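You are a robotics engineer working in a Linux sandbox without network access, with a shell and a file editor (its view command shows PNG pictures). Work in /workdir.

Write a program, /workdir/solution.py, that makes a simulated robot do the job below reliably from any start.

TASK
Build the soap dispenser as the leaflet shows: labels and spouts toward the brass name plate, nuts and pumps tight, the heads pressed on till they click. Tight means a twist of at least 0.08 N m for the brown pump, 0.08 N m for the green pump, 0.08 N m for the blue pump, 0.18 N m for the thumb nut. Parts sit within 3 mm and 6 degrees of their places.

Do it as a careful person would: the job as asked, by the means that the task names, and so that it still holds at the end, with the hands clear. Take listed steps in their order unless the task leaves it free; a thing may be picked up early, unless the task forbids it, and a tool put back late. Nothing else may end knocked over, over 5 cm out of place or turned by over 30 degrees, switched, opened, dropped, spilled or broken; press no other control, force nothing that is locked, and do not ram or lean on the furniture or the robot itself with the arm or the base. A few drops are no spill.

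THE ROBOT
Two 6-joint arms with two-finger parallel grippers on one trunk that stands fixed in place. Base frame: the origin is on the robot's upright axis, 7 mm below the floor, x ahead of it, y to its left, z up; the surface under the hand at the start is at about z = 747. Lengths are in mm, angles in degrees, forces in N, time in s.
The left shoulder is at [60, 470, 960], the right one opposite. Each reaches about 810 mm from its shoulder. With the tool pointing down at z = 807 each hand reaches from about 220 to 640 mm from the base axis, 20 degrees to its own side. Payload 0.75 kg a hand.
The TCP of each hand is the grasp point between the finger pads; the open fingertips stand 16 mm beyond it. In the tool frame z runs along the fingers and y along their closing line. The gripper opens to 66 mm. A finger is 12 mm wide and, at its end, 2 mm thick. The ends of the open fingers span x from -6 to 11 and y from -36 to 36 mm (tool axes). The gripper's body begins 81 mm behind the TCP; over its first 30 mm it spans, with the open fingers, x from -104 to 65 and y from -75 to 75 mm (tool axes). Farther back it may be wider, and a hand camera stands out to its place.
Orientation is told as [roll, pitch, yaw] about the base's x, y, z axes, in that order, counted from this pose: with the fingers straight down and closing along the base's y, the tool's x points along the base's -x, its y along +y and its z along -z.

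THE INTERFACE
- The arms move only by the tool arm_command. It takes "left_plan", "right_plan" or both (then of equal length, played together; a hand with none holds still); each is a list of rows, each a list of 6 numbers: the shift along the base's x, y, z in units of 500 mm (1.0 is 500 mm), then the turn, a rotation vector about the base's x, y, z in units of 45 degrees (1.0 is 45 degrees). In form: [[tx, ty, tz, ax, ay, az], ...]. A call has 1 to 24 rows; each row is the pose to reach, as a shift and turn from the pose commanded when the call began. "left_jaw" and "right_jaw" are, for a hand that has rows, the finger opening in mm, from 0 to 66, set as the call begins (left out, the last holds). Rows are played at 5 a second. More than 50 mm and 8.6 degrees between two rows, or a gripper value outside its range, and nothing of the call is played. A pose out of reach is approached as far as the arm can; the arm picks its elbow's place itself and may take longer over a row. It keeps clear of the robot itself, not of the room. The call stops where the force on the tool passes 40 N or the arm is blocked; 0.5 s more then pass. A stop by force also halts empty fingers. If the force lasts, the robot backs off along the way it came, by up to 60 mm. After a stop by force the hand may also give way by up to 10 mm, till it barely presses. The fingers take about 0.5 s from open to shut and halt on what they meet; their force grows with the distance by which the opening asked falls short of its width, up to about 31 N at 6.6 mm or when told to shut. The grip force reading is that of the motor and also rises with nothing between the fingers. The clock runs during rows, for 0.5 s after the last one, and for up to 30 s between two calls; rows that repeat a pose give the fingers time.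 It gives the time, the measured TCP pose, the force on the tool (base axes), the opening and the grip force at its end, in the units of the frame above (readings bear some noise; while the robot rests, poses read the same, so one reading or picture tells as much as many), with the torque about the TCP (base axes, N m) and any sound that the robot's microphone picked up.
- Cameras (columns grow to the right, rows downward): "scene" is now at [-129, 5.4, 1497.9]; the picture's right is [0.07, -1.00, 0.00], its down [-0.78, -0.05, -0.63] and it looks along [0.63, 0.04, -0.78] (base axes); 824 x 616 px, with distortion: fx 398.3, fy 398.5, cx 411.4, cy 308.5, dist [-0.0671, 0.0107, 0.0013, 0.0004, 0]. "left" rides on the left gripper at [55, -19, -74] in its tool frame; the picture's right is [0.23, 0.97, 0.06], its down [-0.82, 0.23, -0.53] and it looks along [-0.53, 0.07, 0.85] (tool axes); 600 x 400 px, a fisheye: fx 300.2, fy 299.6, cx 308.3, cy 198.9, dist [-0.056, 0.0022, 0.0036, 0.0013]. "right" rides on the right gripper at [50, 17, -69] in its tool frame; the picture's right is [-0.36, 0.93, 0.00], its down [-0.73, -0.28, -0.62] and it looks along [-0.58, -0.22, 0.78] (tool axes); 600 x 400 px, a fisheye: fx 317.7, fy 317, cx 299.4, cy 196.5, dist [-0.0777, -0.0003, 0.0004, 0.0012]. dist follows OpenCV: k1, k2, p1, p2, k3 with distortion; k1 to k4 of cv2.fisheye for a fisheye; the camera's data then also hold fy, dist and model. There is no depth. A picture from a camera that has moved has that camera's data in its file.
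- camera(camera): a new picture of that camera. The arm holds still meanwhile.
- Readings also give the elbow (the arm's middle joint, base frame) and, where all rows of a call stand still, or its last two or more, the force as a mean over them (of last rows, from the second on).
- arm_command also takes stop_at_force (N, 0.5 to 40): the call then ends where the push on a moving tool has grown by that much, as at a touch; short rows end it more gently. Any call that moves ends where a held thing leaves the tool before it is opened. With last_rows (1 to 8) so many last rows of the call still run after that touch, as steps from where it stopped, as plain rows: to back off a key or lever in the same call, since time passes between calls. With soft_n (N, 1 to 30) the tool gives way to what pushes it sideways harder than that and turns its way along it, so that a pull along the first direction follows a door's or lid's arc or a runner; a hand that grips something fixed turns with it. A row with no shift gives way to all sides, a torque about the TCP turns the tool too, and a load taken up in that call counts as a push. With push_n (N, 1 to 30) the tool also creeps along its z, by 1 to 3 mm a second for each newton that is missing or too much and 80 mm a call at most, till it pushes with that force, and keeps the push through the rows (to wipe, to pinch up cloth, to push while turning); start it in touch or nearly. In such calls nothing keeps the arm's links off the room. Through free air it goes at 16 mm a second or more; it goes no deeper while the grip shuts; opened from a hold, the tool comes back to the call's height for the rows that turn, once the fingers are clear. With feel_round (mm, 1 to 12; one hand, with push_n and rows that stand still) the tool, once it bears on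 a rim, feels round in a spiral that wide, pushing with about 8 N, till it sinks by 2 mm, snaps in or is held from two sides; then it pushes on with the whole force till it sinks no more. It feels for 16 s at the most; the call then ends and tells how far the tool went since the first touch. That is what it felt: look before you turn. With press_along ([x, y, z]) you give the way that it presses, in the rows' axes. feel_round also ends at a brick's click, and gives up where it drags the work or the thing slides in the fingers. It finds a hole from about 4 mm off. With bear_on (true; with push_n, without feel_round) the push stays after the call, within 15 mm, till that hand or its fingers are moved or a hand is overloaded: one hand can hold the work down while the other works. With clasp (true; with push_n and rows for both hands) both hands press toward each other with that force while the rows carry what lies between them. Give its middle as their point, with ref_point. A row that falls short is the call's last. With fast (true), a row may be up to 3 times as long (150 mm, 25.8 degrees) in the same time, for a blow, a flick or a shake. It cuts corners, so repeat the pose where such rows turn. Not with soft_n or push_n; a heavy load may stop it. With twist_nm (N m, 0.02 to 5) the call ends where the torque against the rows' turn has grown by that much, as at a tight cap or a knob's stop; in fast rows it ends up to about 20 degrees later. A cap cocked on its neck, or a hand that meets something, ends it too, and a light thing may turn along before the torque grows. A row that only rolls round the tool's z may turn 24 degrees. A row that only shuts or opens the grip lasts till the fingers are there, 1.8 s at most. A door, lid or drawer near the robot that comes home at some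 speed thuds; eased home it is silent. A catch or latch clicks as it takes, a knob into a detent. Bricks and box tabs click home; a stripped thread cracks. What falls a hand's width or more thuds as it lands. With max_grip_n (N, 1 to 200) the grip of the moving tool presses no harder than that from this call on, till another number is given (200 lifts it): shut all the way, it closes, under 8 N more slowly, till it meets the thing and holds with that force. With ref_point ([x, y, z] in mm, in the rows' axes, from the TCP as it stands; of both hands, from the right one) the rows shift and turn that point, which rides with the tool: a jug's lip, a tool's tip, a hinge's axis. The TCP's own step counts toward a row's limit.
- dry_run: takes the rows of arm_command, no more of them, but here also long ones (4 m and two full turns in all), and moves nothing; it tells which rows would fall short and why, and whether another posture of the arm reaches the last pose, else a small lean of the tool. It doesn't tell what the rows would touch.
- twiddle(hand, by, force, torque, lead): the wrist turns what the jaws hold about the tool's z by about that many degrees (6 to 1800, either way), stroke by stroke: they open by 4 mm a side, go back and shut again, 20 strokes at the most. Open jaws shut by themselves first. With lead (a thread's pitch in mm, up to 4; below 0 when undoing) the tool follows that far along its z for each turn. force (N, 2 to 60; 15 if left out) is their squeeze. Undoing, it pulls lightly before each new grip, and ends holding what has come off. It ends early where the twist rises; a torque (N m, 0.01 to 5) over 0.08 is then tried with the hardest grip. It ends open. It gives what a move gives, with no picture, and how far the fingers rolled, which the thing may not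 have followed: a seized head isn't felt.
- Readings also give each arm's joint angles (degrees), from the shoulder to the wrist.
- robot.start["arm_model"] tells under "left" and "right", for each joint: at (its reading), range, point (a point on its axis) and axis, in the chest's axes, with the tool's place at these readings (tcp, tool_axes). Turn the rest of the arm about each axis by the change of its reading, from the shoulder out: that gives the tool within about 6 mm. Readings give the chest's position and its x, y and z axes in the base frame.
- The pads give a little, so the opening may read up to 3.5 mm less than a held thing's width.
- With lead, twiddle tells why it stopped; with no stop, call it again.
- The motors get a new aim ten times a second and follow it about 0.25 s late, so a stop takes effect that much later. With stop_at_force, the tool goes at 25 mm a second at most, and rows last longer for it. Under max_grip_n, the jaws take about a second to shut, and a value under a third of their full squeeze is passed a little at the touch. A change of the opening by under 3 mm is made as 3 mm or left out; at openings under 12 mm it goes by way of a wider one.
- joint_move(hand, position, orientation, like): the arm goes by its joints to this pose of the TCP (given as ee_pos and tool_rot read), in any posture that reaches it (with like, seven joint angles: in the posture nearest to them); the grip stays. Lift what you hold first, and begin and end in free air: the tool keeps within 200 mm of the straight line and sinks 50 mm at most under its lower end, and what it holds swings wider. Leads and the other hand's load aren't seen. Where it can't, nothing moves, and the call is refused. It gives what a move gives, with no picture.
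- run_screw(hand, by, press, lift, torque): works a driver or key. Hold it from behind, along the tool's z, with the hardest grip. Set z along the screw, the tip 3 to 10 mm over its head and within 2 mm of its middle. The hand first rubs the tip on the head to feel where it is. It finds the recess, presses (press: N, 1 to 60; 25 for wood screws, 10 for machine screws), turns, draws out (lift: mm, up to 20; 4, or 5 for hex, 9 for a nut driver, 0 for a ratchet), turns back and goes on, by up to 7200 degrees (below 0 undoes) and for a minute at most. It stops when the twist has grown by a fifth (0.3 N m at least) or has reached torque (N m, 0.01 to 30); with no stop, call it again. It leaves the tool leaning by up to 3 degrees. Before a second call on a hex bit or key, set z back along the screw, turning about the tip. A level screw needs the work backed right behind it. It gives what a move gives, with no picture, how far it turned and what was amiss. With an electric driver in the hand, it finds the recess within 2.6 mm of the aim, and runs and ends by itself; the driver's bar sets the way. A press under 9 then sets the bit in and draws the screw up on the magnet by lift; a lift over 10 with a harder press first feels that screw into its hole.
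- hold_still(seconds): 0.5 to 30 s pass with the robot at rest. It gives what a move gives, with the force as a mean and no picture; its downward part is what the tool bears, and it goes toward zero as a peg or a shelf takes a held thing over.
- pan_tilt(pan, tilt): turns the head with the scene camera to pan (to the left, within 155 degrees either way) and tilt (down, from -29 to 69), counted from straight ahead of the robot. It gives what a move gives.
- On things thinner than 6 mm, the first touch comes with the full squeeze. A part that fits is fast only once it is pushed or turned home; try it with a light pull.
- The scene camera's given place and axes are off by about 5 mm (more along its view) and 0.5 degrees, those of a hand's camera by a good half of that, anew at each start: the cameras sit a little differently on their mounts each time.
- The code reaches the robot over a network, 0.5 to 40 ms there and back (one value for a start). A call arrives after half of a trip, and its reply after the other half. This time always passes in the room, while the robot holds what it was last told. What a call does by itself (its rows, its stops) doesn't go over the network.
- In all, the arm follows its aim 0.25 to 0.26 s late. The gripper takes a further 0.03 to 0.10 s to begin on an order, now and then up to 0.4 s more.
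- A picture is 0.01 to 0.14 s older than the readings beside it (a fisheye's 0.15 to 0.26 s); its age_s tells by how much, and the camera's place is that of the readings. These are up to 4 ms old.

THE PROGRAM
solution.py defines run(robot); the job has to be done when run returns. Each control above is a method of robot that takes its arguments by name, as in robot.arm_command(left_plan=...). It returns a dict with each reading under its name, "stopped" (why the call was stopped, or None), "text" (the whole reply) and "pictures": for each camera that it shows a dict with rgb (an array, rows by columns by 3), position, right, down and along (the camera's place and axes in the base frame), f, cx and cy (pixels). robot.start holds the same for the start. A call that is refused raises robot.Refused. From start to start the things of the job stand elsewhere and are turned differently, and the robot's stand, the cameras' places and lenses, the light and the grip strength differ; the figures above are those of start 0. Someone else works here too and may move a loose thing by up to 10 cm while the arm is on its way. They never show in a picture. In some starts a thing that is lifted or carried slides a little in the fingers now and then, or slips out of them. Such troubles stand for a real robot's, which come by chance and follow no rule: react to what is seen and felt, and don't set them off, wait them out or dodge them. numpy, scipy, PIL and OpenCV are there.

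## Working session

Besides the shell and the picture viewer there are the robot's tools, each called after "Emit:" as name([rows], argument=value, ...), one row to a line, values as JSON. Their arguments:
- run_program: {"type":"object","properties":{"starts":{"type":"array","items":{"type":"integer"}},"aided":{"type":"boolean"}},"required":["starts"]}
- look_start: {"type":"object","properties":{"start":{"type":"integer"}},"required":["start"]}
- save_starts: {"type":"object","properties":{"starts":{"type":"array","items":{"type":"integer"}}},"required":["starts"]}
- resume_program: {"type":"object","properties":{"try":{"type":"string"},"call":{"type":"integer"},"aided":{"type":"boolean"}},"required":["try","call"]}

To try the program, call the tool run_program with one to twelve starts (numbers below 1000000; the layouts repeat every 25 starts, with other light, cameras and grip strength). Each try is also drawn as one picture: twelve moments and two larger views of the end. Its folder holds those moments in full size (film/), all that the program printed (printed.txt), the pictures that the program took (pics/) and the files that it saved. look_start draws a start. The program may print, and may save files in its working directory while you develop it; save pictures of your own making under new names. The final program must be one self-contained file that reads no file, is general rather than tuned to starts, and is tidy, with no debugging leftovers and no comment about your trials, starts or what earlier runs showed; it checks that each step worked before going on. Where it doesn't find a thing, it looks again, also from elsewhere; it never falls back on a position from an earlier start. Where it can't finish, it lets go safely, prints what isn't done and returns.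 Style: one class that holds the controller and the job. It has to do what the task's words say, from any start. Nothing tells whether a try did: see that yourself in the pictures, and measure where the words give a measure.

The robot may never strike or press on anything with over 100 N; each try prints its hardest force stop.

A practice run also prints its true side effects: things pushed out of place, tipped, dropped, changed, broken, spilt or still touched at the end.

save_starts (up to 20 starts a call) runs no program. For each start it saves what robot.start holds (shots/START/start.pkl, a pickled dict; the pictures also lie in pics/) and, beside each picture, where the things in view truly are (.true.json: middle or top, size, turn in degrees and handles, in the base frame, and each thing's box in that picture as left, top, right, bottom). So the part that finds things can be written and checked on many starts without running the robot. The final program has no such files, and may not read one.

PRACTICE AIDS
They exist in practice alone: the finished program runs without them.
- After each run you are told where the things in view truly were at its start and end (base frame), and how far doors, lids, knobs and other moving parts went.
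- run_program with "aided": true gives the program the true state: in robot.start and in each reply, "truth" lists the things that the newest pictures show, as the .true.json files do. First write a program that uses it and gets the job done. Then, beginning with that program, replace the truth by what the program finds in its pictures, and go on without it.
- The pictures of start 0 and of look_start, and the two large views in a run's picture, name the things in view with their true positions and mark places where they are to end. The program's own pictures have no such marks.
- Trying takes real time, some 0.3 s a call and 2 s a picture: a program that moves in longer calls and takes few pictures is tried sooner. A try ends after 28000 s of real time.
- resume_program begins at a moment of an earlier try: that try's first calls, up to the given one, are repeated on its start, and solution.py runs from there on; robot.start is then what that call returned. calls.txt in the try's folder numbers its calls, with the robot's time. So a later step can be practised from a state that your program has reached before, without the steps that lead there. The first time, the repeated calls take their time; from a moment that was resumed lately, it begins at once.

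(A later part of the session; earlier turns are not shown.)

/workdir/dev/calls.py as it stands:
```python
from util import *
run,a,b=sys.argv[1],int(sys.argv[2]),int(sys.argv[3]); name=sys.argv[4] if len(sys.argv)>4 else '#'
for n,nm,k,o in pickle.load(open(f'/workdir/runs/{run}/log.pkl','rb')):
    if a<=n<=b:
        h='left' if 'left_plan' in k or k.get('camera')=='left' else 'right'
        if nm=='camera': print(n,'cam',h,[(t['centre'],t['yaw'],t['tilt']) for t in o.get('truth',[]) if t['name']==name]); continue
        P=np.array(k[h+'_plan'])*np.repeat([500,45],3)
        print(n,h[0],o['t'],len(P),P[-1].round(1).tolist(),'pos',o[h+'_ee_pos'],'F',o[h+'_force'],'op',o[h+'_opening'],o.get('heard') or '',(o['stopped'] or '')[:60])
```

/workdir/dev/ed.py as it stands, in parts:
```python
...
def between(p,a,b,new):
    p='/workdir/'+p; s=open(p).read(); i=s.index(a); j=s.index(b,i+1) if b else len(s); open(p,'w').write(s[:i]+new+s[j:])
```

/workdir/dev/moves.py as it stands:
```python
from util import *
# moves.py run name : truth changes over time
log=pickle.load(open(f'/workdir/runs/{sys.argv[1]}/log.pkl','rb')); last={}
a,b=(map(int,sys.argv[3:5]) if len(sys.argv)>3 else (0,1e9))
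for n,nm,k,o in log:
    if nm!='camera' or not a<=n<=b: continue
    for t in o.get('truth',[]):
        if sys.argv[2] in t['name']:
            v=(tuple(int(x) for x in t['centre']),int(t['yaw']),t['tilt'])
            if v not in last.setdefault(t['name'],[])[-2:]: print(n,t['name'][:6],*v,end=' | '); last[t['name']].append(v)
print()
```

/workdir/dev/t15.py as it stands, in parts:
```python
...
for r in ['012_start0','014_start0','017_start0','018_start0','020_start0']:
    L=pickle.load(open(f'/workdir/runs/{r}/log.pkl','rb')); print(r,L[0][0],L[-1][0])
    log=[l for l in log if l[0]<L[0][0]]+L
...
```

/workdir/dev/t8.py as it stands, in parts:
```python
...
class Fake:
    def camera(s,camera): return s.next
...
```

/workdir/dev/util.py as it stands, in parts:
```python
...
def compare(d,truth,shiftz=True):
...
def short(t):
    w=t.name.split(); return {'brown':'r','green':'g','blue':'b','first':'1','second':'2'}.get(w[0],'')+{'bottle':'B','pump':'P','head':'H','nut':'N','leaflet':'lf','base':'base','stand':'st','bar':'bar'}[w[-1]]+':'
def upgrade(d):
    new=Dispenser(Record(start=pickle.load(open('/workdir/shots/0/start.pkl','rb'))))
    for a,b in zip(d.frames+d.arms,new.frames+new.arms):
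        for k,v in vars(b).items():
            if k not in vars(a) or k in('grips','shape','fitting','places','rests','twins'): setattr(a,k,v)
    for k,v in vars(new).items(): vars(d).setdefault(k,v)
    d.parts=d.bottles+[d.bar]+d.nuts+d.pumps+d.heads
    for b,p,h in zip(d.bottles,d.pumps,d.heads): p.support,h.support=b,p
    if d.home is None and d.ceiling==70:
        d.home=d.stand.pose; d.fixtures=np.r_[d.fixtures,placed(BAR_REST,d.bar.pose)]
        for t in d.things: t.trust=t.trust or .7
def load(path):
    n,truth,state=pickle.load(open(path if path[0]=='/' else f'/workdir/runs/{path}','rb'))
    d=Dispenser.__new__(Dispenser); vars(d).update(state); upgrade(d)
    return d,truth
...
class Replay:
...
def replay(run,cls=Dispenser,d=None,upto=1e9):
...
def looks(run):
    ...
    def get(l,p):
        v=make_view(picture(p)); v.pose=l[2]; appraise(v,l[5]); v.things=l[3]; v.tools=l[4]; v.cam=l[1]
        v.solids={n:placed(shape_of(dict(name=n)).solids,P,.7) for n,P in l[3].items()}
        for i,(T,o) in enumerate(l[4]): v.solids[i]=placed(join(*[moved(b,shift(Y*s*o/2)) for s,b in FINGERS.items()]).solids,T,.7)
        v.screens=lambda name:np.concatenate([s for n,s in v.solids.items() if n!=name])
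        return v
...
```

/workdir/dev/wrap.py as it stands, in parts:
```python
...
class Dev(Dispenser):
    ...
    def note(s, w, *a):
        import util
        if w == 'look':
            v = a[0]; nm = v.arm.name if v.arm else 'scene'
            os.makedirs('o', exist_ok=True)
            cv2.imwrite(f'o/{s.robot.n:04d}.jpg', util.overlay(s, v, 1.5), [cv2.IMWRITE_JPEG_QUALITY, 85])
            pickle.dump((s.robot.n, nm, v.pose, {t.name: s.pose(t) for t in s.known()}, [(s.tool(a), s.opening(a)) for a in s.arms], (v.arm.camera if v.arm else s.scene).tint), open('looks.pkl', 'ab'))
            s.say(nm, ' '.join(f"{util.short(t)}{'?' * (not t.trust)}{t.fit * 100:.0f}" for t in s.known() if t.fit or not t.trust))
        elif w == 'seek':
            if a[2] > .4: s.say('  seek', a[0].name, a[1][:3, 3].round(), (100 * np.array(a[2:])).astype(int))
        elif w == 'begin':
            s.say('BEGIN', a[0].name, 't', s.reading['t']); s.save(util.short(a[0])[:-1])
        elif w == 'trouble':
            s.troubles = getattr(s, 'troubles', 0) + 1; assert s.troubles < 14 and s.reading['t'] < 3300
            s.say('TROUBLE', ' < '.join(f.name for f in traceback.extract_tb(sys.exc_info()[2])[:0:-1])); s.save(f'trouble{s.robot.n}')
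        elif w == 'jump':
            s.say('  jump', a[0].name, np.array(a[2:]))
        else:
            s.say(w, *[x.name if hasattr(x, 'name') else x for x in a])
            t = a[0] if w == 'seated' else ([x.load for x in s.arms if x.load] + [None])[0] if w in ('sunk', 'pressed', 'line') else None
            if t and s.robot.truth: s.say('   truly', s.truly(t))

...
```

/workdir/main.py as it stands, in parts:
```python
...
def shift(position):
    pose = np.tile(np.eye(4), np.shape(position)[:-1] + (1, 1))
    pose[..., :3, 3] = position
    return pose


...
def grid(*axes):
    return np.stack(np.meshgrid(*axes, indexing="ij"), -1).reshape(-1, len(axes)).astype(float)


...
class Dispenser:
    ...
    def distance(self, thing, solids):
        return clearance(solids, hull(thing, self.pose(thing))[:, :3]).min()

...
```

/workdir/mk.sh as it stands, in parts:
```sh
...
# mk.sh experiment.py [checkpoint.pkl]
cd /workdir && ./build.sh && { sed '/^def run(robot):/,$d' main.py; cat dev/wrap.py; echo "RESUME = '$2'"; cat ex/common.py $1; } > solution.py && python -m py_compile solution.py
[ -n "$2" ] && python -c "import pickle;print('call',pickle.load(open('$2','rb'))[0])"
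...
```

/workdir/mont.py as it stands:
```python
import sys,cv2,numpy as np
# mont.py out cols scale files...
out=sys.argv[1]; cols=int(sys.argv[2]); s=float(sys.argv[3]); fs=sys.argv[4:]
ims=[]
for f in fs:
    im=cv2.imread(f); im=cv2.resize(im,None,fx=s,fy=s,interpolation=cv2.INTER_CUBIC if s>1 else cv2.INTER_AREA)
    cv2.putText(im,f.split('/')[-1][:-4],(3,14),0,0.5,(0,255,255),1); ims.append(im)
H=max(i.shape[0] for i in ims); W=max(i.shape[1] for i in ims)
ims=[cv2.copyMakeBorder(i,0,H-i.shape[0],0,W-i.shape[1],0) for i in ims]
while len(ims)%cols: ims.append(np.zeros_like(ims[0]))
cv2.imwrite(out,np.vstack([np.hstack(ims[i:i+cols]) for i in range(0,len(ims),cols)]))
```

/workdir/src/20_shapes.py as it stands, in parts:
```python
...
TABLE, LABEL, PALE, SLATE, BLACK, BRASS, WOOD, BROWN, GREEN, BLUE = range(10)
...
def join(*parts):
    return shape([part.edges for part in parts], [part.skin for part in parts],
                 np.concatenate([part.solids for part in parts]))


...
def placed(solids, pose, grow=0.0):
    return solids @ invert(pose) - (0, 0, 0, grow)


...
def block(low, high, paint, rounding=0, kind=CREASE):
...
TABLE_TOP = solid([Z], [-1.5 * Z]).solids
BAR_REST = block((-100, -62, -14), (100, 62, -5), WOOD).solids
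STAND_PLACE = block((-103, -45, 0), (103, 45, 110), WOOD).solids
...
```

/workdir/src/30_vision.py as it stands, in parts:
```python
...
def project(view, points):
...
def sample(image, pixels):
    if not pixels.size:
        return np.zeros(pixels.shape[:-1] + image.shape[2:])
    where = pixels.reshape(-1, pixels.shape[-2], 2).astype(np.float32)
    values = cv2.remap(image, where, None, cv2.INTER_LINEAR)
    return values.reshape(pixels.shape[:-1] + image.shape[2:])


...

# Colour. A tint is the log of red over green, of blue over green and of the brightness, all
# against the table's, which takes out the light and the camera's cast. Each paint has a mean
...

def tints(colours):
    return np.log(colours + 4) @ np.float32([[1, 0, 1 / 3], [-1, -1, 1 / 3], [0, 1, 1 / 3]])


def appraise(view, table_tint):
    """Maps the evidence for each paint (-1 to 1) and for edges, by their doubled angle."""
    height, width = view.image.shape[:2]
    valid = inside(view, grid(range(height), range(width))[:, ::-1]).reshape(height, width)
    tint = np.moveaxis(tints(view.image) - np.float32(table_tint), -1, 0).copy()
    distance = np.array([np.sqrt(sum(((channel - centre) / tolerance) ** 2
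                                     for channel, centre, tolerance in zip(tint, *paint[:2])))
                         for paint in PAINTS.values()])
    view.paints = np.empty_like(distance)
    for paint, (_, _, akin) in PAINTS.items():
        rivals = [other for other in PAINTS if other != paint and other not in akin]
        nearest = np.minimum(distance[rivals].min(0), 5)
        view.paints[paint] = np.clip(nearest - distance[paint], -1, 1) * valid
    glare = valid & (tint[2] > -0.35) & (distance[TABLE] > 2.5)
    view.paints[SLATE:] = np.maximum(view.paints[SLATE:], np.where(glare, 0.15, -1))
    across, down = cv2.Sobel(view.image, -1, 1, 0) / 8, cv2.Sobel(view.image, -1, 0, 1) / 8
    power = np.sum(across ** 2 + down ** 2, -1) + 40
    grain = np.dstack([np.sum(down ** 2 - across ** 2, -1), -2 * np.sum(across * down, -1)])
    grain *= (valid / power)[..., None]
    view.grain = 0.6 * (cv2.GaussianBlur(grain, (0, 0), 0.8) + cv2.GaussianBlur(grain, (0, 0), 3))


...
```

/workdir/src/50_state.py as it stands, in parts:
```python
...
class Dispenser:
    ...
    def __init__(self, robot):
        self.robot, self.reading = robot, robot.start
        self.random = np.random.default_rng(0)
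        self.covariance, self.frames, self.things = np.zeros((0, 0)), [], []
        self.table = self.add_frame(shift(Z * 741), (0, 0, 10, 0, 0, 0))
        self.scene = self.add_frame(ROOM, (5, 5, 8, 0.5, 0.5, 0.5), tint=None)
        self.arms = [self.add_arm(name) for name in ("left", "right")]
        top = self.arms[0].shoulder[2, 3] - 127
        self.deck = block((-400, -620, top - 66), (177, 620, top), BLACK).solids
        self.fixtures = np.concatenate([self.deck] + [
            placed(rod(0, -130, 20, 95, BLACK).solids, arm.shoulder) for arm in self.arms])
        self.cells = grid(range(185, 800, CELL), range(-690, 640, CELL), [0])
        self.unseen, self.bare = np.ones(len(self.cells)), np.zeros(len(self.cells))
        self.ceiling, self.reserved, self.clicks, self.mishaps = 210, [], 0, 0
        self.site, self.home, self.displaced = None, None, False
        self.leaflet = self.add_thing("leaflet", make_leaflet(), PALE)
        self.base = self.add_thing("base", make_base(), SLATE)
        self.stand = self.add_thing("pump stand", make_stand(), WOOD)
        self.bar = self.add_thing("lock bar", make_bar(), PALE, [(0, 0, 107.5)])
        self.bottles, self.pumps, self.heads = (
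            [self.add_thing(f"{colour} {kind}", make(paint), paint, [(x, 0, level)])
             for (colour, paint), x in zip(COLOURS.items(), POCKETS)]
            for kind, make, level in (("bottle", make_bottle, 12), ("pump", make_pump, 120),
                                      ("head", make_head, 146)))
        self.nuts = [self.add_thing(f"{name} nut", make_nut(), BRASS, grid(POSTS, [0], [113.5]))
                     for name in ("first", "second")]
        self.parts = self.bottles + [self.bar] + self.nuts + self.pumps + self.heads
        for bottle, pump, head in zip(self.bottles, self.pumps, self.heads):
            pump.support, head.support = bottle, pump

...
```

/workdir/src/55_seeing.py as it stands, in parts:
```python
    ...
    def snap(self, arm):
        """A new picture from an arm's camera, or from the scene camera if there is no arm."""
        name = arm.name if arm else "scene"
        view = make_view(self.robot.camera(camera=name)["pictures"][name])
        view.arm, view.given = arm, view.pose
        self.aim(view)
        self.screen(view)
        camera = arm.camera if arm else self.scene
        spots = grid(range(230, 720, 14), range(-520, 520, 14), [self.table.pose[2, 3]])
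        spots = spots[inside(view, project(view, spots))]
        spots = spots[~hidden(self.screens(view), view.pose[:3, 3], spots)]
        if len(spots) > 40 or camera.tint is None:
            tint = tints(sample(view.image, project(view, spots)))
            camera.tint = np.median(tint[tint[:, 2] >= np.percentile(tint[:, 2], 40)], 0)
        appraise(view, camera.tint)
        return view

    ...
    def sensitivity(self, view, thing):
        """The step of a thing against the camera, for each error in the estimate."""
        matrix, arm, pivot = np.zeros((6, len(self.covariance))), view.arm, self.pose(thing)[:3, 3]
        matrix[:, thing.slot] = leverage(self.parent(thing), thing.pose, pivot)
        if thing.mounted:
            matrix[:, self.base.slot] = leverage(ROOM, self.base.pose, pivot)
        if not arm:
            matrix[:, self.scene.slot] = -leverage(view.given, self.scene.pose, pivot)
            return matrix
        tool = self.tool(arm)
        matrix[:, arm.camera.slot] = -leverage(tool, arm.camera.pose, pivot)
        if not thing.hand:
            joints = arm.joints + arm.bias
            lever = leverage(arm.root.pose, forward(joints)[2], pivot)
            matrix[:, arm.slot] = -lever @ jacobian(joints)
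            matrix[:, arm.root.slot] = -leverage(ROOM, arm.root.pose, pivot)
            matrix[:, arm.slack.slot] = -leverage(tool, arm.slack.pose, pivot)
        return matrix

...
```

```bash
cd /workdir && ./e <<'E'
between('src/30_vision.py','# Colour. A tint','def tints(','''# Colour. A tint is the log of red over green, of blue over green and of the brightness. The
# table's is counted from its own mean in each camera, and all others from the robot's grey deck,
# which takes out the light and the camera's cast. Each paint has a mean tint, a tolerance, and
# the paints that it can't be told from.

PAINTS = {
    TABLE: ((0, 0, -0.15), (0.025, 0.03, 0.25), [LABEL]),
    LABEL: ((0.05, -0.13, 0.92), (0.04, 0.07, 0.2), [TABLE, PALE]),
    PALE: ((0.02, -0.075, 0.97), (0.04, 0.07, 0.25), [LABEL]),
    SLATE: ((-0.015, -0.02, 0.17), (0.037, 0.065, 0.3), []),
    BLACK: ((0.02, -0.05, -0.83), (0.06, 0.1, 0.35), [SLATE]),
    BRASS: ((0.2, -0.72, 0.25), (0.055, 0.18, 0.55), []),
    WOOD: ((0.255, -0.39, 0.32), (0.055, 0.09, 0.35), [BROWN, BRASS]),
    BROWN: ((0.4, -0.42, 0.12), (0.11, 0.17, 0.35), [WOOD]),
    GREEN: ((-0.21, -0.33, 0.3), (0.11, 0.09, 0.35), []),
    BLUE: ((-0.24, 0.2, 0.27), (0.12, 0.13, 0.35), []),
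}


''')
sub('src/30_vision.py','def appraise(view, table_tint):','def appraise(view, table_tint, deck_contrast):')
sub('src/30_vision.py','''    distance = np.array([np.sqrt(sum(((channel - centre) / tolerance) ** 2
                                     for channel, centre, tolerance in zip(tint, *paint[:2])))
                         for paint in PAINTS.values()])
    view.paints = np.empty_like(distance)
''','''    distance, view.paints = np.empty((2, len(PAINTS), height, width), np.float32)
    for paint, (mean, tolerances, _) in PAINTS.items():
        centres = np.float32(mean + deck_contrast * (paint != TABLE))
        distance[paint] = np.sqrt(sum(((channel - centre) / tolerance) ** 2 for
                                      channel, centre, tolerance in zip(tint, centres, tolerances)))
''')
sub('src/55_seeing.py','''        appraise(view, camera.tint)
''','''        if not arm:
            spots = grid(range(-50, 150, 14), range(-250, 250, 14), [self.deck_top])
            tint = tints(sample(view.image, project(view, spots)))
            self.deck_contrast = np.median(tint, 0) - camera.tint
        appraise(view, camera.tint, self.deck_contrast)
''')
sub('src/50_state.py','''        top = self.arms[0].shoulder[2, 3] - 127
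        self.deck = block((-400, -620, top - 66), (177, 620, top), BLACK).solids
''','''        self.deck_top, self.deck_contrast = self.arms[0].shoulder[2, 3] - 127, None
        self.deck = placed(DECK, shift(Z * self.deck_top))
''')
sub('src/20_shapes.py','BAR_REST = block','DECK = block((-400, -620, -66), (177, 620, 0), BLACK).solids\nBAR_REST = block')
sub('dev/util.py','appraise(v,l[5]);','appraise(v,l[5],l[6] if len(l)>6 else np.array([-0.059,0.189,-0.971]));')
sub('dev/util.py','''    d.parts=d.bottles''','''    if d.deck_contrast is None: d.deck_contrast=np.array([-0.059,0.189,-0.971])
    d.parts=d.bottles''')
sub('dev/wrap.py','else s.scene).tint), open','else s.scene).tint, s.deck_contrast), open')
E
./build.sh; cat > dev/t36.py <<'E'
from util import *
for r in sys.argv[1:]:
    log=pickle.load(open(f'/workdir/runs/{r}/log.pkl','rb')); K=[l[0] for l in log if l[1]=='camera']
    d=replay(r,upto=K[12]); T={}
    for l in log[:K[12]]:
        for t in l[3].get('truth',[]): T[(t['name'],tuple(np.round(np.array(t['centre'])/20)))]=t
    m,med,E=compare(d,list(T.values()))
    print(r,m,med,' '.join(f'{short(t)}{e}' for t,e in E if abs(e).max()>3.5),' '.join(f'{short(t)}{t.trust:.2f}' for t in d.things if t.trust<.65),flush=True)
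E
cd dev; export OMP_NUM_THREADS=1; R=($(cd ../runs; ls -d 03[569]_start*)); (python t36.py ${R[@]:0:18} > /tmp/a.txt 2>&1 & python t36.py ${R[@]:18} > /tmp/b.txt 2>&1; wait) & cd ..; ./lq 039_start30 640 935 | cut -c1-200 | head -70
```

```text
[640] line [ 1.1 -1.41 13.66] [-0.15 -0.07 0.04]
[640] truly [ -3.77 -9.06 123.91 2. -0. ]
[642] line [ 0.64 -0.41 6.42] [-0.07 -0.14 0.02]
[642] truly [ -4.57 -10.22 116.91 2. -0. ]
[644] line [ 0.14 -0.15 2.99] [-0.07 -0.13 0.12]
[644] truly [ -5.55 -10.39 112.91 2. -0. ]
[646] slid brown pump 2.9
[646] sunk [ -1.33 -2.76 113.29 -2.5 1.53 0.03] [1.9, 3.6, 9.0]
[646] truly [ -6.71 -9.59 111.91 3. 0. ]
[647] pulled [ 0.9 0.2 8.56 -0.23 -0.26 -0.23] [1.1, 0.4, -4.6]
[649] line [ 0.23 -1.9 13.73] [-0.58 -0.11 0.2 ]
[649] truly [ -5.57 -10.41 124.91 1. 0. ]
[651] line [0.56 0.46 8.55] [ 0.2 -0.25 -0.08]
[651] truly [ -7.71 -9.77 119.91 0. -0. ]
[653] line [0.44 1.4 4.01] [ 0.2 -0.23 0.22]
[653] truly [ -7.7 -9.77 114.91 0. -0. ]
[655] sunk [ -0.34 -0. 102.36 0.06 -0.03 0.05] [-1.4, -4.0, 1.2]
[655] truly [ -5.54 -10.38 100.91 1. 0. ]
[658] arm_command stopped: stopped in row 5 (right hand): the held thing left the tool
[658] heard: thud
Trouble: the right arm was stopped: stopped in row 5 (right hand): the held thing left the tool
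[658] TROUBLE swing < glide < settle < line_up < mount < install
[662] jump lock bar [152.5 2.5 -9.42 -0.37 0.13 -0.07 -3.05]
[662] jump brown bottle [79.25 -2.66 -2.53 1.38 2.52 3.88 -1.45]
[662] odd brown bottle 26
[664] jump green bottle [77.37 0.99 -4.05 -1.09 2.78 0.72 -0.1 ]
[664] jump second nut [90.92 7.36 -2.26 -6.74 -0.04 0.19 -0.16]
[664] jump blue bottle [20.36 -0.67 -1.58 0.45 0.81 -0.54 0.06]
[683] jump brown pump [83.91 -1.19 -2.7 3.86 6.18 5.87 13.15]
[683] move brown pump left 7.0 [500. 270. 744.89] 32 23.6 [ 0. 0. 70.]
[686] jump brown pump [97.98 1.93 0.13 -7.67 5.73 -4.91 0.5 ]
[689] jump brown pump [70.45 0.6 -0.95 0.68 7.32 -1.9 -4.42]
[691] gripped brown pump 30.4 [ 0.58 0.49 -0.28 -0.52 0.23 0.13]
[695] jump brown pump [784.51 -3.18 -0.07 -4.7 1.71 -31.35 -2.68]
[699] arm_command stopped: stopped in row 5 (left hand): the force on the tool passed its limit at 49 N (the readings are from after the stop)
Trouble: the left arm was stopped: stopped in row 5 (left hand): the force on the tool passed its limit at 49 N (the readings are from after the stop)
[699] TROUBLE swing < glide < settle < relay < set_aside < fetch < mount < install
[715] jump second nut [123.7 -6.47 -7.91 -2.69 0.39 -0.28 -0.05]
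[717] jump brown pump [27.98 -0.78 2.7 4.89 -9.55 8.62 -7.95]
Trouble: the brown pump is nowhere to be seen
[765] TROUBLE find < read_mark < fetch < mount < install
[780] jump brown pump [543.59 -0.86 3.3 0.13 -11.31 -3.31 -11.62]
[780] move brown pump left 4.9 [530. 360. 744.8] 32 12.4 [ 0. 0. 70.]
[782] jump brown pump [212.39 -0.11 -0.25 2.37 -1.61 -18. 13.16]
Trouble: the brown pump isn't where it was
[782] TROUBLE confirm < grasp < pick < relay < set_aside < fetch < mount < install
[785] move brown pump left 3.9 [530. 405. 744.8] 32 4.9 [ 0. 0. 70.]
[793] gripped brown pump 30.8 [0.94 0.42 0.44 0.15 0.4 0.17]
[797] jump brown pump [437.1 -1.91 -0.45 -6.18 10.01 -17.72 0.96]
[798] arm_command stopped: stopped in row 7 (left hand): the held thing left the tool
Trouble: the left arm was stopped: stopped in row 7 (left hand): the held thing left the tool
[798] TROUBLE swing < follow_route < travel < relay < set_aside < fetch < mount < install
[801] jump brown pump [31.71 8.71 2.7 7.24 -1.28 0.58 41.09]
[817] arm_command stopped: stopped in row 14 (left hand): the arm was blocked (hand on something outside)
Trouble: the left arm was stopped: stopped in row 14 (left hand): the arm was blocked (hand on something outside)
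[817] TROUBLE swing < follow_route < travel < inspect < examine < find < read_mark < fetch < mount < install
[843] jump brown pump [ 61.71 27.17 20.84 -30.55 -3.7 2.83 -12.3 ]
[874] jump brown pump [396.54 -1.26 1.68 -0.4 -7.03 -8.26 -11.73]
[881] jump brown pump [142. 1.38 -0.58 -0.97 15.16 16.1 -2.04]
[883] jump brown pump [765.71 0.65 0.44 2.35 -12.25 2.21 -10.51]
[883] move brown pump left 5.2 [515. 375. 744.72] 32 15.8 [ 0. 0. 70.]
[887] jump brown pump [211.9 -1.47 2.7 -0.73 -2.23 -15.36 4.02]
[891] gripped brown pump 30.9 [ 0.36 -0.01 0.84 0.19 0.13 -0.22]
[897] arm_command stopped: stopped in row 8 (left hand): the held thing left the tool
Trouble: the left arm was stopped: stopped in row 8 (left hand): the held thing left the tool
[897] TROUBLE swing < follow_route < travel < relay < set_aside < fetch < mount < install
[909] move brown pump left 3.7 [373.8 107.82 849.51] 32 41.8 [ 0. 0. 70.]
[918] gripped brown pump 30.8 [ 0.44 -0.14 -0.96 0.09 -0.25 0.14]
[922] jump brown pump [768.24 2.11 1.42 -6.98 25.86 4.79 8.36]
[922] stray [-0.96 0.42 -0.52 8.53 26.57 -0.45]
```

```bash
cd /workdir && ./lq 039_start30 590 640 | grep -e move -e BEGIN -e gripped -e jump -e odd| cut -c1-200; python dev/calls.py 039_start30 654 660 'brown pump' | cut -c1-220;  python dev/moves.py 039_start30 'dispenser base' 600 930;  python dev/moves.py 039_start30 'lock bar' 600 700; python dev/moves.py 039_start30 'brown pump' 650 930 | cut -c1-1500; python mont.py v/a.png 3 0.6 runs/039_start30/o/{0644,0653,0655,0662,0683,0689,0695,0703,0780}.jpg
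```

```text
[590] jump brown bottle [108.05 -8.78 7.18 4.74 -0.71 0.74 5. ]
[592] jump lock bar [109.92 -4.61 6.75 1.55 -0.37 -0.25 3.61]
[592] jump green bottle [36.46 -2.67 2.8 0.98 -1.45 -1.08 -0.87]
[592] jump brown bottle [21.06 -2.16 -1.64 -1.81 0.16 -0.86 0.04]
[592] BEGIN brown pump t 959.7
[592] move brown pump right 4.1 [381.28 98.52 849.58] 32 51.0 [ 0. 0. 70.]
[597] jump base [41.83 -2.14 4.99 -0.6 -0.51 0.19 3.2 ]
[601] gripped brown pump 30.8 [ 0.04 0.17 -0.17 -0.16 0.21 -0.18]
654 r 1032.2 7 [0.5, -0.7, -11.7, -0.2, 0.0, -0.1] pos [361.2, 110.0, 966.5] F [-1.4, -4.0, 1.2] op 30.7  
655 cam right [([370.0, 113.0, 921.0], 134.0, 1)]
656 r 1034.6 7 [-0.1, -0.3, -58.6, -0.1, 0.3, 0.1] pos [366.3, 118.0, 948.0] F [0.3, 2.4, 18.8] op 30.6  
657 r 1036.1 5 [-5.6, -7.5, -37.4, -4.0, 2.1, -0.4] pos [365.4, 117.1, 946.6] F [-3.4, -9.4, 31.6] op 30.4  
658 r 1037.4 5 [-3.9, -6.9, -35.6, -3.7, 1.9, -0.5] pos [352.7, 101.8, 858.3] F [0.7, 4.2, -0.9] op 0.0 thud stopped in row 5 (right hand): the held thing left the tool;
659 r 1038.8 4 [2.1, 4.7, 17.4, 1.7, -0.7, -0.0] pos [353.2, 101.8, 858.6] F [0.7, 1.8, -4.9] op 0.0  
660 r 1040.5 3 [0.0, 0.0, 0.0, 0.0, 0.0, 0.0] pos [336.0, 110.9, 860.3] F [-2.6, -0.1, -4.6] op 45.5  
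605 dispen (368, 45, 792) -100 0 | 698 dispen (439, 250, 792) -121 0 | 705 dispen (440, 250, 792) -121 0 | 797 dispen (438, 251, 792) -120 0 | 801 dispen (437, 252, 792) -119 0 | 820 dispen (448, 287, 792) -116 0 | 900 dispen (526, 229, 764) -98 103 | 909 dispen (534, 228, 764) -102 103 | 
605 lock b (368, 44, 842) -99 0 | 698 lock b (439, 249, 842) -120 0 | 
651 brown  (371, 115, 940) 134 0 | 651 brown  (243, -340, 741) -173 0 | 653 brown  (371, 115, 935) 134 0 | 655 brown  (370, 113, 921) 134 1 | 662 brown  (423, 141, 771) 16 122 | 695 brown  (419, 140, 827) 39 99 | 698 brown  (499, 316, 823) -16 100 | 703 brown  (529, 354, 770) 101 120 | 705 brown  (529, 355, 770) 102 120 | 797 brown  (529, 359, 827) 116 99 | 801 brown  (529, 365, 766) 146 114 | 822 brown  (534, 393, 773) -166 124 | 895 brown  (532, 397, 825) 151 100 | 900 brown  (571, 390, 746) -174 89 | 909 brown  (571, 390, 747) -170 90 | 922 brown  (575, 397, 798) 150 61 | 924 brown  (576, 396, 799) 150 61 | 
```

View /workdir/v/a.png

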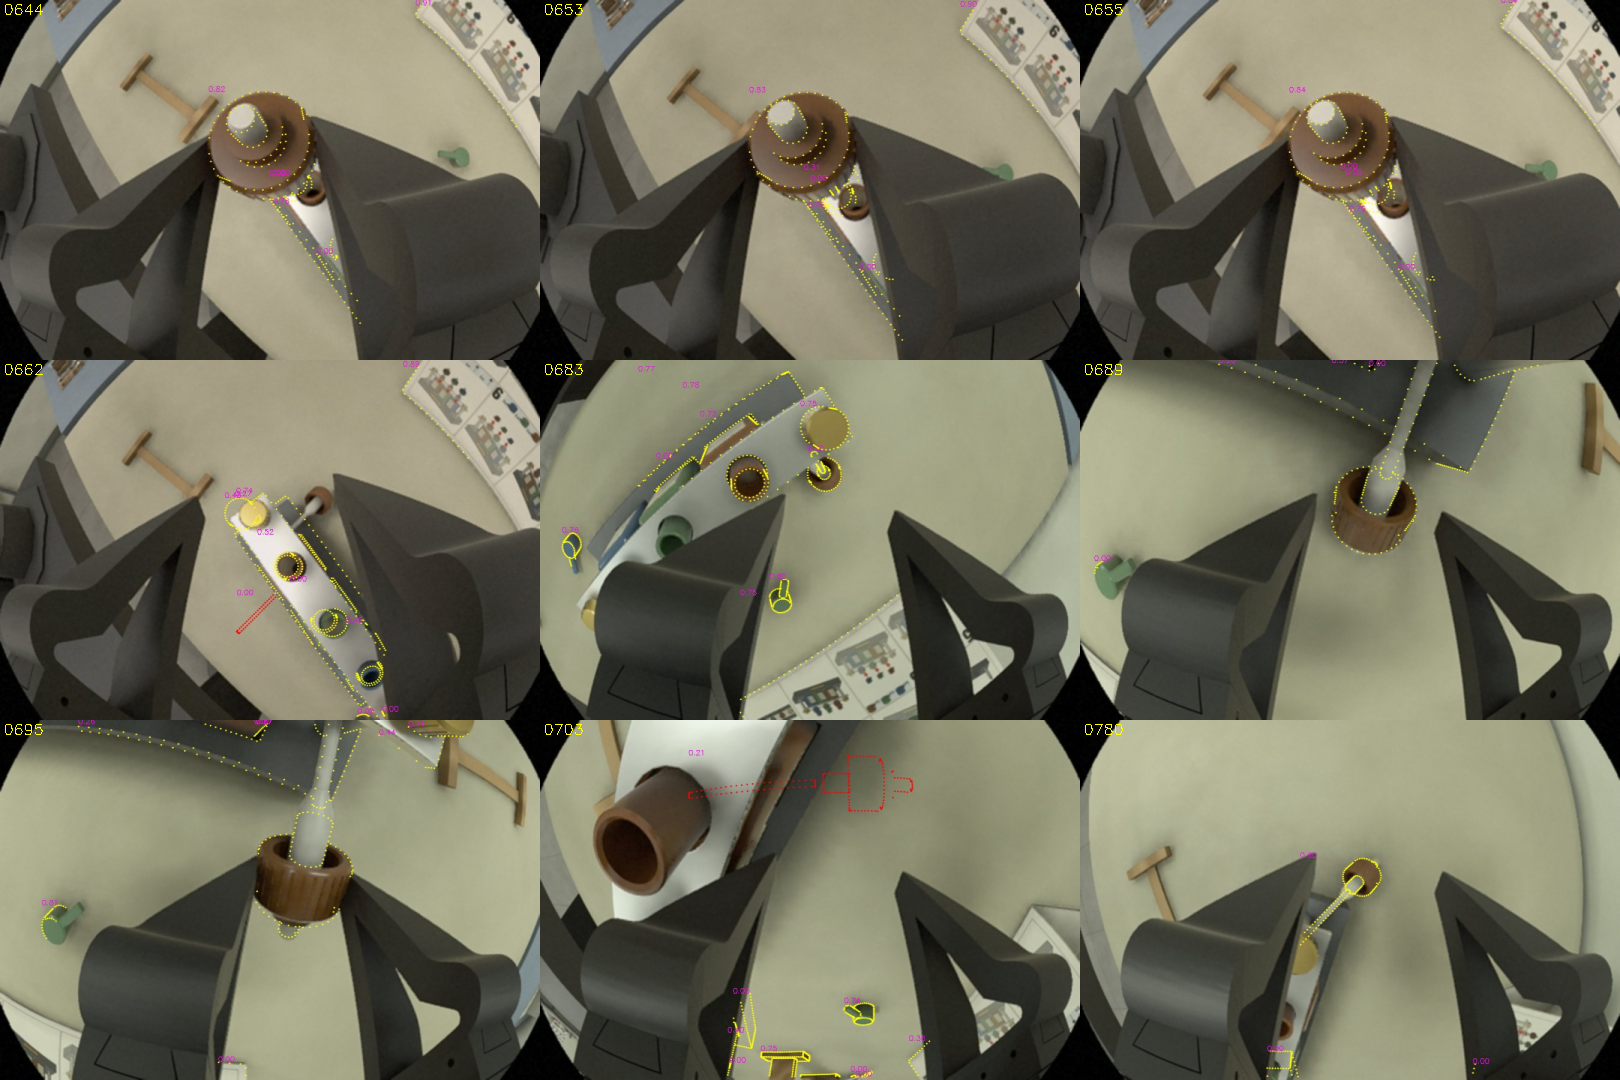

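```bash
cd /workdir && ./lg 039_start30 555 612 | cut -c1-170;  python dev/moves.py 039_start30 'dispenser base' 400 610; python dev/calls.py 039_start30 575 590  | cut -c1-160; cat /tmp/a.txt /tmp/b.txt | cut -c1-200
```

```text
[559] arm_command stopped: stopped in row 3 (left hand): the torque grew by the amount asked
[559] stroke 2.9 -136.8 True [-8.25 6.8 2.86 0.88 0.88 -5.42] 13.7
[564] arm_command stopped: stopped in row 2 (left hand): the held thing left the tool
[571] twists [-60 11 52 50 49 51 1 27 64 -21 103 53] -119.2
[574] left bar:19 rB:29 2N:62
[583] arm_command stopped: stopped in row 3 (left hand): the torque grew by the amount asked
[583] stroke 3.4 -125.3 True [-8.67 7.27 3.41 0.89 0.89 -5.44] 21.1
[587] twists [-71 26 275 522] -124.8
[590] jump brown bottle [108.05 -8.78 7.18 4.74 -0.71 0.74 5. ]
[590] left lf:91 bar:35 rB:71 2N:85
[590] seated second nut [-9.11 7.71 2.76 0.93 0.88 -5.42] 84 84
[590] truly [ 0.26 -0.1 0.5 0. -0. ]
[592] jump lock bar [109.92 -4.61 6.75 1.55 -0.37 -0.25 3.61]
[592] jump green bottle [36.46 -2.67 2.8 0.98 -1.45 -1.08 -0.87]
[592] jump brown bottle [21.06 -2.16 -1.64 -1.81 0.16 -0.86 0.04]
[592] left lf:89 bar:76 rB:67 gB:77 gH:71 2N:87
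[592] seated second nut [-9.86 7.19 2.22 0.91 0.88 -5.38] 87 87
[592] truly [ 0.26 -0.1 0.5 0. -0. ]
[592] BEGIN brown pump t 959.7
[592] checkpoint rP
[592] move brown pump right 4.1 [381.28 98.52 849.58] 32 51.0 [ 0. 0. 70.]
[597] jump base [41.83 -2.14 4.99 -0.6 -0.51 0.19 3.2 ]
[597] right base:56 st:58 bar:69 gB:76 bB:76 rP:77 gP:56 bP:7 rH:76 gH:74 bH:11 1N:69
[599] right base:64 st:49 bar:68 gB:84 bB:63 rP:47 rH:90 gH:81 1N:69
[601] gripped brown pump 30.8 [ 0.04 0.17 -0.17 -0.16 0.21 -0.18]
[605] right base:33 st:64 gB:70 bB:31 rP:79 gP:60 bP:14 rH:77
[608] right lf:90 base:64 rP:82
[609] right lf:91 base:67 rP:82
[609] line [ 2.52 1.67 23.28] [ 0.38 -0.12 0.35]
[609] truly [ -8.07 -7.91 133.91 0. 0. ]
[611] right lf:90 base:71 rB:28 rP:82
[611] line [ 3.36 2.56 16.47] [ 0.84 -0.07 -0.25]
[611] truly [ -9.23 -7.11 126.91 0. 0. ]
404 dispen (372, 33, 792) -103 0 | 432 dispen (371, 33, 792) -104 0 | 461 dispen (372, 33, 792) -104 0 | 531 dispen (369, 41, 792) -101 0 | 553 dispen (369, 43, 792) -100 0 | 574 dispen (368, 44, 792) -100 0 | 590 dispen (368, 45, 792) -100 0 | 
575 l 941.7 5 [8.0, 12.8, 16.0, 0.3, -0.9, 0.3] pos [392.1, 152.1, 875.5] F [5.5, -6.0, -2.9] op 40.0  
576 l 943.0 4 [-2.5, 4.4, -16.5, 1.0, 1.7, 0.1] pos [392.2, 155.9, 872.8] F [0.1, -1.3, 2.8] op 40.0  
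577 l 944.1 3 [-3.2, -2.0, -5.8, 0.2, 0.7, -0.1] pos [389.7, 156.7, 865.4] F [-2.4, 0.4, 2.3] op 40.0  
578 l 945.0 2 [4.0, -4.5, 17.4, -1.7, -1.7, -0.2] pos [391.6, 154.7, 869.5] F [4.6, -4.4, -4.2] op 40.0  
579 l 946.0 2 [-1.7, 1.2, -2.0, 0.2, 0.3, 0.1] pos [392.0, 154.1, 870.4] F [6.8, -7.7, -2.1] op 40.0  
580 l 946.9 2 [-3.1, 2.8, -15.8, 1.4, 1.5, 0.0] pos [389.6, 155.5, 867.0] F [0.7, 0.0, 3.1] op 40.0  
581 l 948.1 3 [0.0, 0.0, 0.0, 0.0, 0.0, 0.0] pos [389.9, 155.3, 866.4] F [-0.1, 0.3, 3.4] op 24.7  
582 l 949.5 4 [0.5, 1.0, 3.1, -0.2, -0.3, 0.1] pos [389.9, 155.3, 866.4] F [3.3, -2.5, 1.4] op 24.7  
583 l 950.9 24 [0.0, 0.0, -0.9, 8.1, 0.0, -315.2] pos [386.6, 148.4, 866.7] F [1.2, -0.2, -1.8] op 21.1  stopped in row 3 (left hand): the torque grew by the am
584 l 951.8 2 [0.0, -0.0, -0.0, 0.0, -0.0, -1.5] pos [386.7, 148.4, 866.7] F [3.7, -2.8, 2.6] op 21.1  
585 l 952.7 2 [0.0, -0.0, -0.0, 0.0, -0.0, -1.5] pos [386.7, 148.4, 866.7] F [0.7, -2.2, 1.3] op 21.1  
586 l 953.6 2 [0.0, -0.0, -0.0, 0.0, -0.0, -1.5] pos [386.8, 148.4, 866.7] F [1.6, -3.5, 3.8] op 21.1  
587 l 954.5 2 [0.0, -0.0, -0.0, 0.0, -0.0, -1.5] pos [386.7, 148.4, 866.6] F [-1.0, 0.0, 1.9] op 21.1  
588 l 955.8 3 [0.0, 0.0, 0.0, 0.0, 0.0, 0.0] pos [387.1, 148.8, 866.6] F [-0.9, 0.1, -0.2] op 40.0  
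589 l 957.5 6 [14.4, -5.4, 73.3, -2.0, -1.8, 5.9] pos [399.4, 143.1, 928.0] F [1.0, -1.7, -4.4] op 40.0  
590 cam left []
```

```bash
cd /workdir && ./lg 039_start30 455 558 | grep -v -e truly -e ' line ' | cut -c1-150 | tail -50; python dev/calls.py 039_start30 512 532  | cut -c1-140; python mont.py v/a.png 3 0.55 $(ls runs/039_start30/o/0{49,50,51,52,53,54}?.jpg | tail -6)
```

```text
[458] stroke 6.0 157.7 False [ 0.23 -0.44 5.96 0.63 0.12 -1.75] 24.4
[461] left base:52 bar:47 rB:73 2N:76
[464] stroke 4.9 157.6 False [ 0.03 -0.37 4.85 0.72 0.19 -2.3 ] 25.1
[467] left base:48 bar:44 rB:71 2N:75
[473] stroke 3.7 157.7 False [-0.26 -0.42 3.68 0.74 0.21 -3.79] 24.4
[476] left base:48 bar:36 rB:67 2N:73
[480] stroke 2.6 157.5 False [-0.57 -0.51 2.58 0.75 0.34 -4.71] 25.1
[483] left base:49 bar:47 rB:70 2N:76
[486] stroke 1.6 157.0 False [-0.88 -0.52 1.57 0.78 0.44 -5.06] 24.4
[489] left base:48 bar:44 rB:69 2N:65
[492] arm_command stopped: stopped in row 22 (left hand): the torque grew by the amount asked
[492] stroke 0.8 112.0 True [-0.85 -0.62 0.82 0.9 0.48 -5.3 ] 24.6
[504] twists [ 31 146 133 143 169 181 103 156 154 195 242 233] 127.7
[507] left base:49 bar:43 rB:68 2N:67
[516] arm_command stopped: stopped in row 2 (left hand): the torque grew by the amount asked
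[516] stroke 0.4 -155.7 True [-0.84 -0.97 0.41 0.87 0.69 -5.34] 23.1
[526] arm_command stopped: stopped in row 2 (left hand): the held thing left the tool
[528] twists [125 184 125 262 123 211 160 213 269 7 -13 -39] -138.6
[531] jump second nut [62.25 -5.89 5.98 3.39 0. -0.01 -0.05]
[531] left bar:48 rB:39 2N:58
[538] arm_command stopped: stopped in row 3 (left hand): the torque grew by the amount asked
[538] stroke 3.3 -148.4 True [-7.06 5.23 3.32 0.9 0.71 -5.47] 0.0
[550] twists [ 32 13 23 13 32 31 20 36 37 20 -17 19] -130.8
[553] left bar:33 rB:43 2N:65
512 l 877.4 2 [0.6, -1.4, 0.7, -0.3, -0.2, 0.1] pos [399.5, 145.3, 864.6] F [2.5, -1.6, -3.5] op 39.5  
513 l 878.3 2 [2.6, 1.2, 0.8, -0.2, -0.1, 0.4] pos [399.9, 144.3, 865.6] F [3.0, -2.8, -3.0] op 39.5  
514 l 879.6 3 [0.0, 0.0, 0.0, 0.0, 0.0, 0.0] pos [400.1, 144.4, 866.0] F [-2.9, 1.5, -2.4] op 25.0  
515 l 880.9 4 [-4.2, 1.9, -9.8, 1.0, 1.1, -0.2] pos [400.1, 144.4, 865.9] F [-1.3, 0.4, 0.0] op 25.0  
516 l 881.8 24 [0.0, -0.0, -0.9, 8.3, -0.4, -318.2] pos [400.3, 140.0, 866.0] F [4.2, -4.4, 0.5] op 23.1  stopped in row 2 (left hand): the 
517 l 882.7 2 [0.0, -0.0, -0.0, 0.0, -0.0, -1.5] pos [400.3, 140.1, 866.0] F [2.4, -3.2, 0.0] op 22.8  
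518 l 883.6 2 [0.0, -0.0, -0.0, 0.0, -0.0, -1.5] pos [399.9, 139.9, 866.1] F [0.5, -2.4, 0.3] op 22.6  
519 l 884.5 2 [0.0, -0.0, -0.0, 0.0, -0.0, -1.5] pos [399.9, 139.5, 866.1] F [4.6, -5.6, 0.4] op 22.5  
520 l 885.4 2 [0.0, -0.0, -0.0, 0.0, -0.0, -1.5] pos [399.7, 139.4, 866.2] F [0.0, -2.1, -0.4] op 22.5  
521 l 886.3 2 [0.0, -0.0, -0.0, 0.0, -0.0, -1.5] pos [399.3, 138.7, 866.5] F [0.3, -3.2, 0.1] op 22.0  
522 l 887.2 2 [0.0, -0.0, -0.0, 0.0, -0.0, -1.5] pos [399.2, 138.5, 866.6] F [2.6, -5.9, 0.6] op 21.8  
523 l 888.1 2 [0.0, -0.0, -0.0, 0.0, -0.0, -1.5] pos [398.6, 138.1, 866.4] F [3.7, -5.6, -0.6] op 21.4  
524 l 889.0 2 [0.0, -0.0, -0.0, 0.0, -0.0, -1.5] pos [398.4, 137.9, 866.4] F [0.3, -2.8, 0.3] op 21.4  
525 l 889.9 2 [0.0, -0.0, -0.0, 0.0, -0.0, -1.5] pos [398.3, 137.7, 866.4] F [1.9, -5.2, 0.1] op 21.4  
526 l 891.4 2 [0.0, -0.0, -0.0, 0.0, -0.0, -1.5] pos [395.7, 135.8, 866.5] F [1.3, -0.4, 0.2] op 0.0  stopped in row 2 (left hand): the held
527 l 892.3 2 [0.0, -0.0, -0.0, 0.0, -0.0, -1.5] pos [395.8, 135.6, 866.5] F [2.2, -1.6, 0.0] op 0.0  
528 l 893.2 2 [0.0, -0.0, -0.0, 0.0, -0.0, -1.5] pos [394.7, 135.3, 866.4] F [-2.9, 2.8, -0.7] op 0.0  
529 l 894.5 3 [0.0, 0.0, 0.0, 0.0, 0.0, 0.0] pos [395.4, 135.7, 866.5] F [0.5, -0.9, 0.7] op 40.0  
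530 l 895.4 2 [-0.0, 0.0, 0.0, -0.4, 0.1, 19.5] pos [396.1, 136.7, 866.6] F [-0.7, 1.6, -0.5] op 40.0  
531 cam left []
532 l 897.4 5 [2.7, 12.9, 17.4, -0.7, -1.5, -0.1] pos [396.9, 146.9, 876.9] F [7.3, -6.7, -2.7] op 40.0  ls: cannot access 'runs/039_start30/o/049?.jpg': No such file or directory
ls: cannot access 'runs/039_start30/o/051?.jpg': No such file or directory
ls: cannot access 'runs/039_start30/o/052?.jpg': No such file or directory
ls: cannot access 'runs/039_start30/o/054?.jpg': No such file or directory
```

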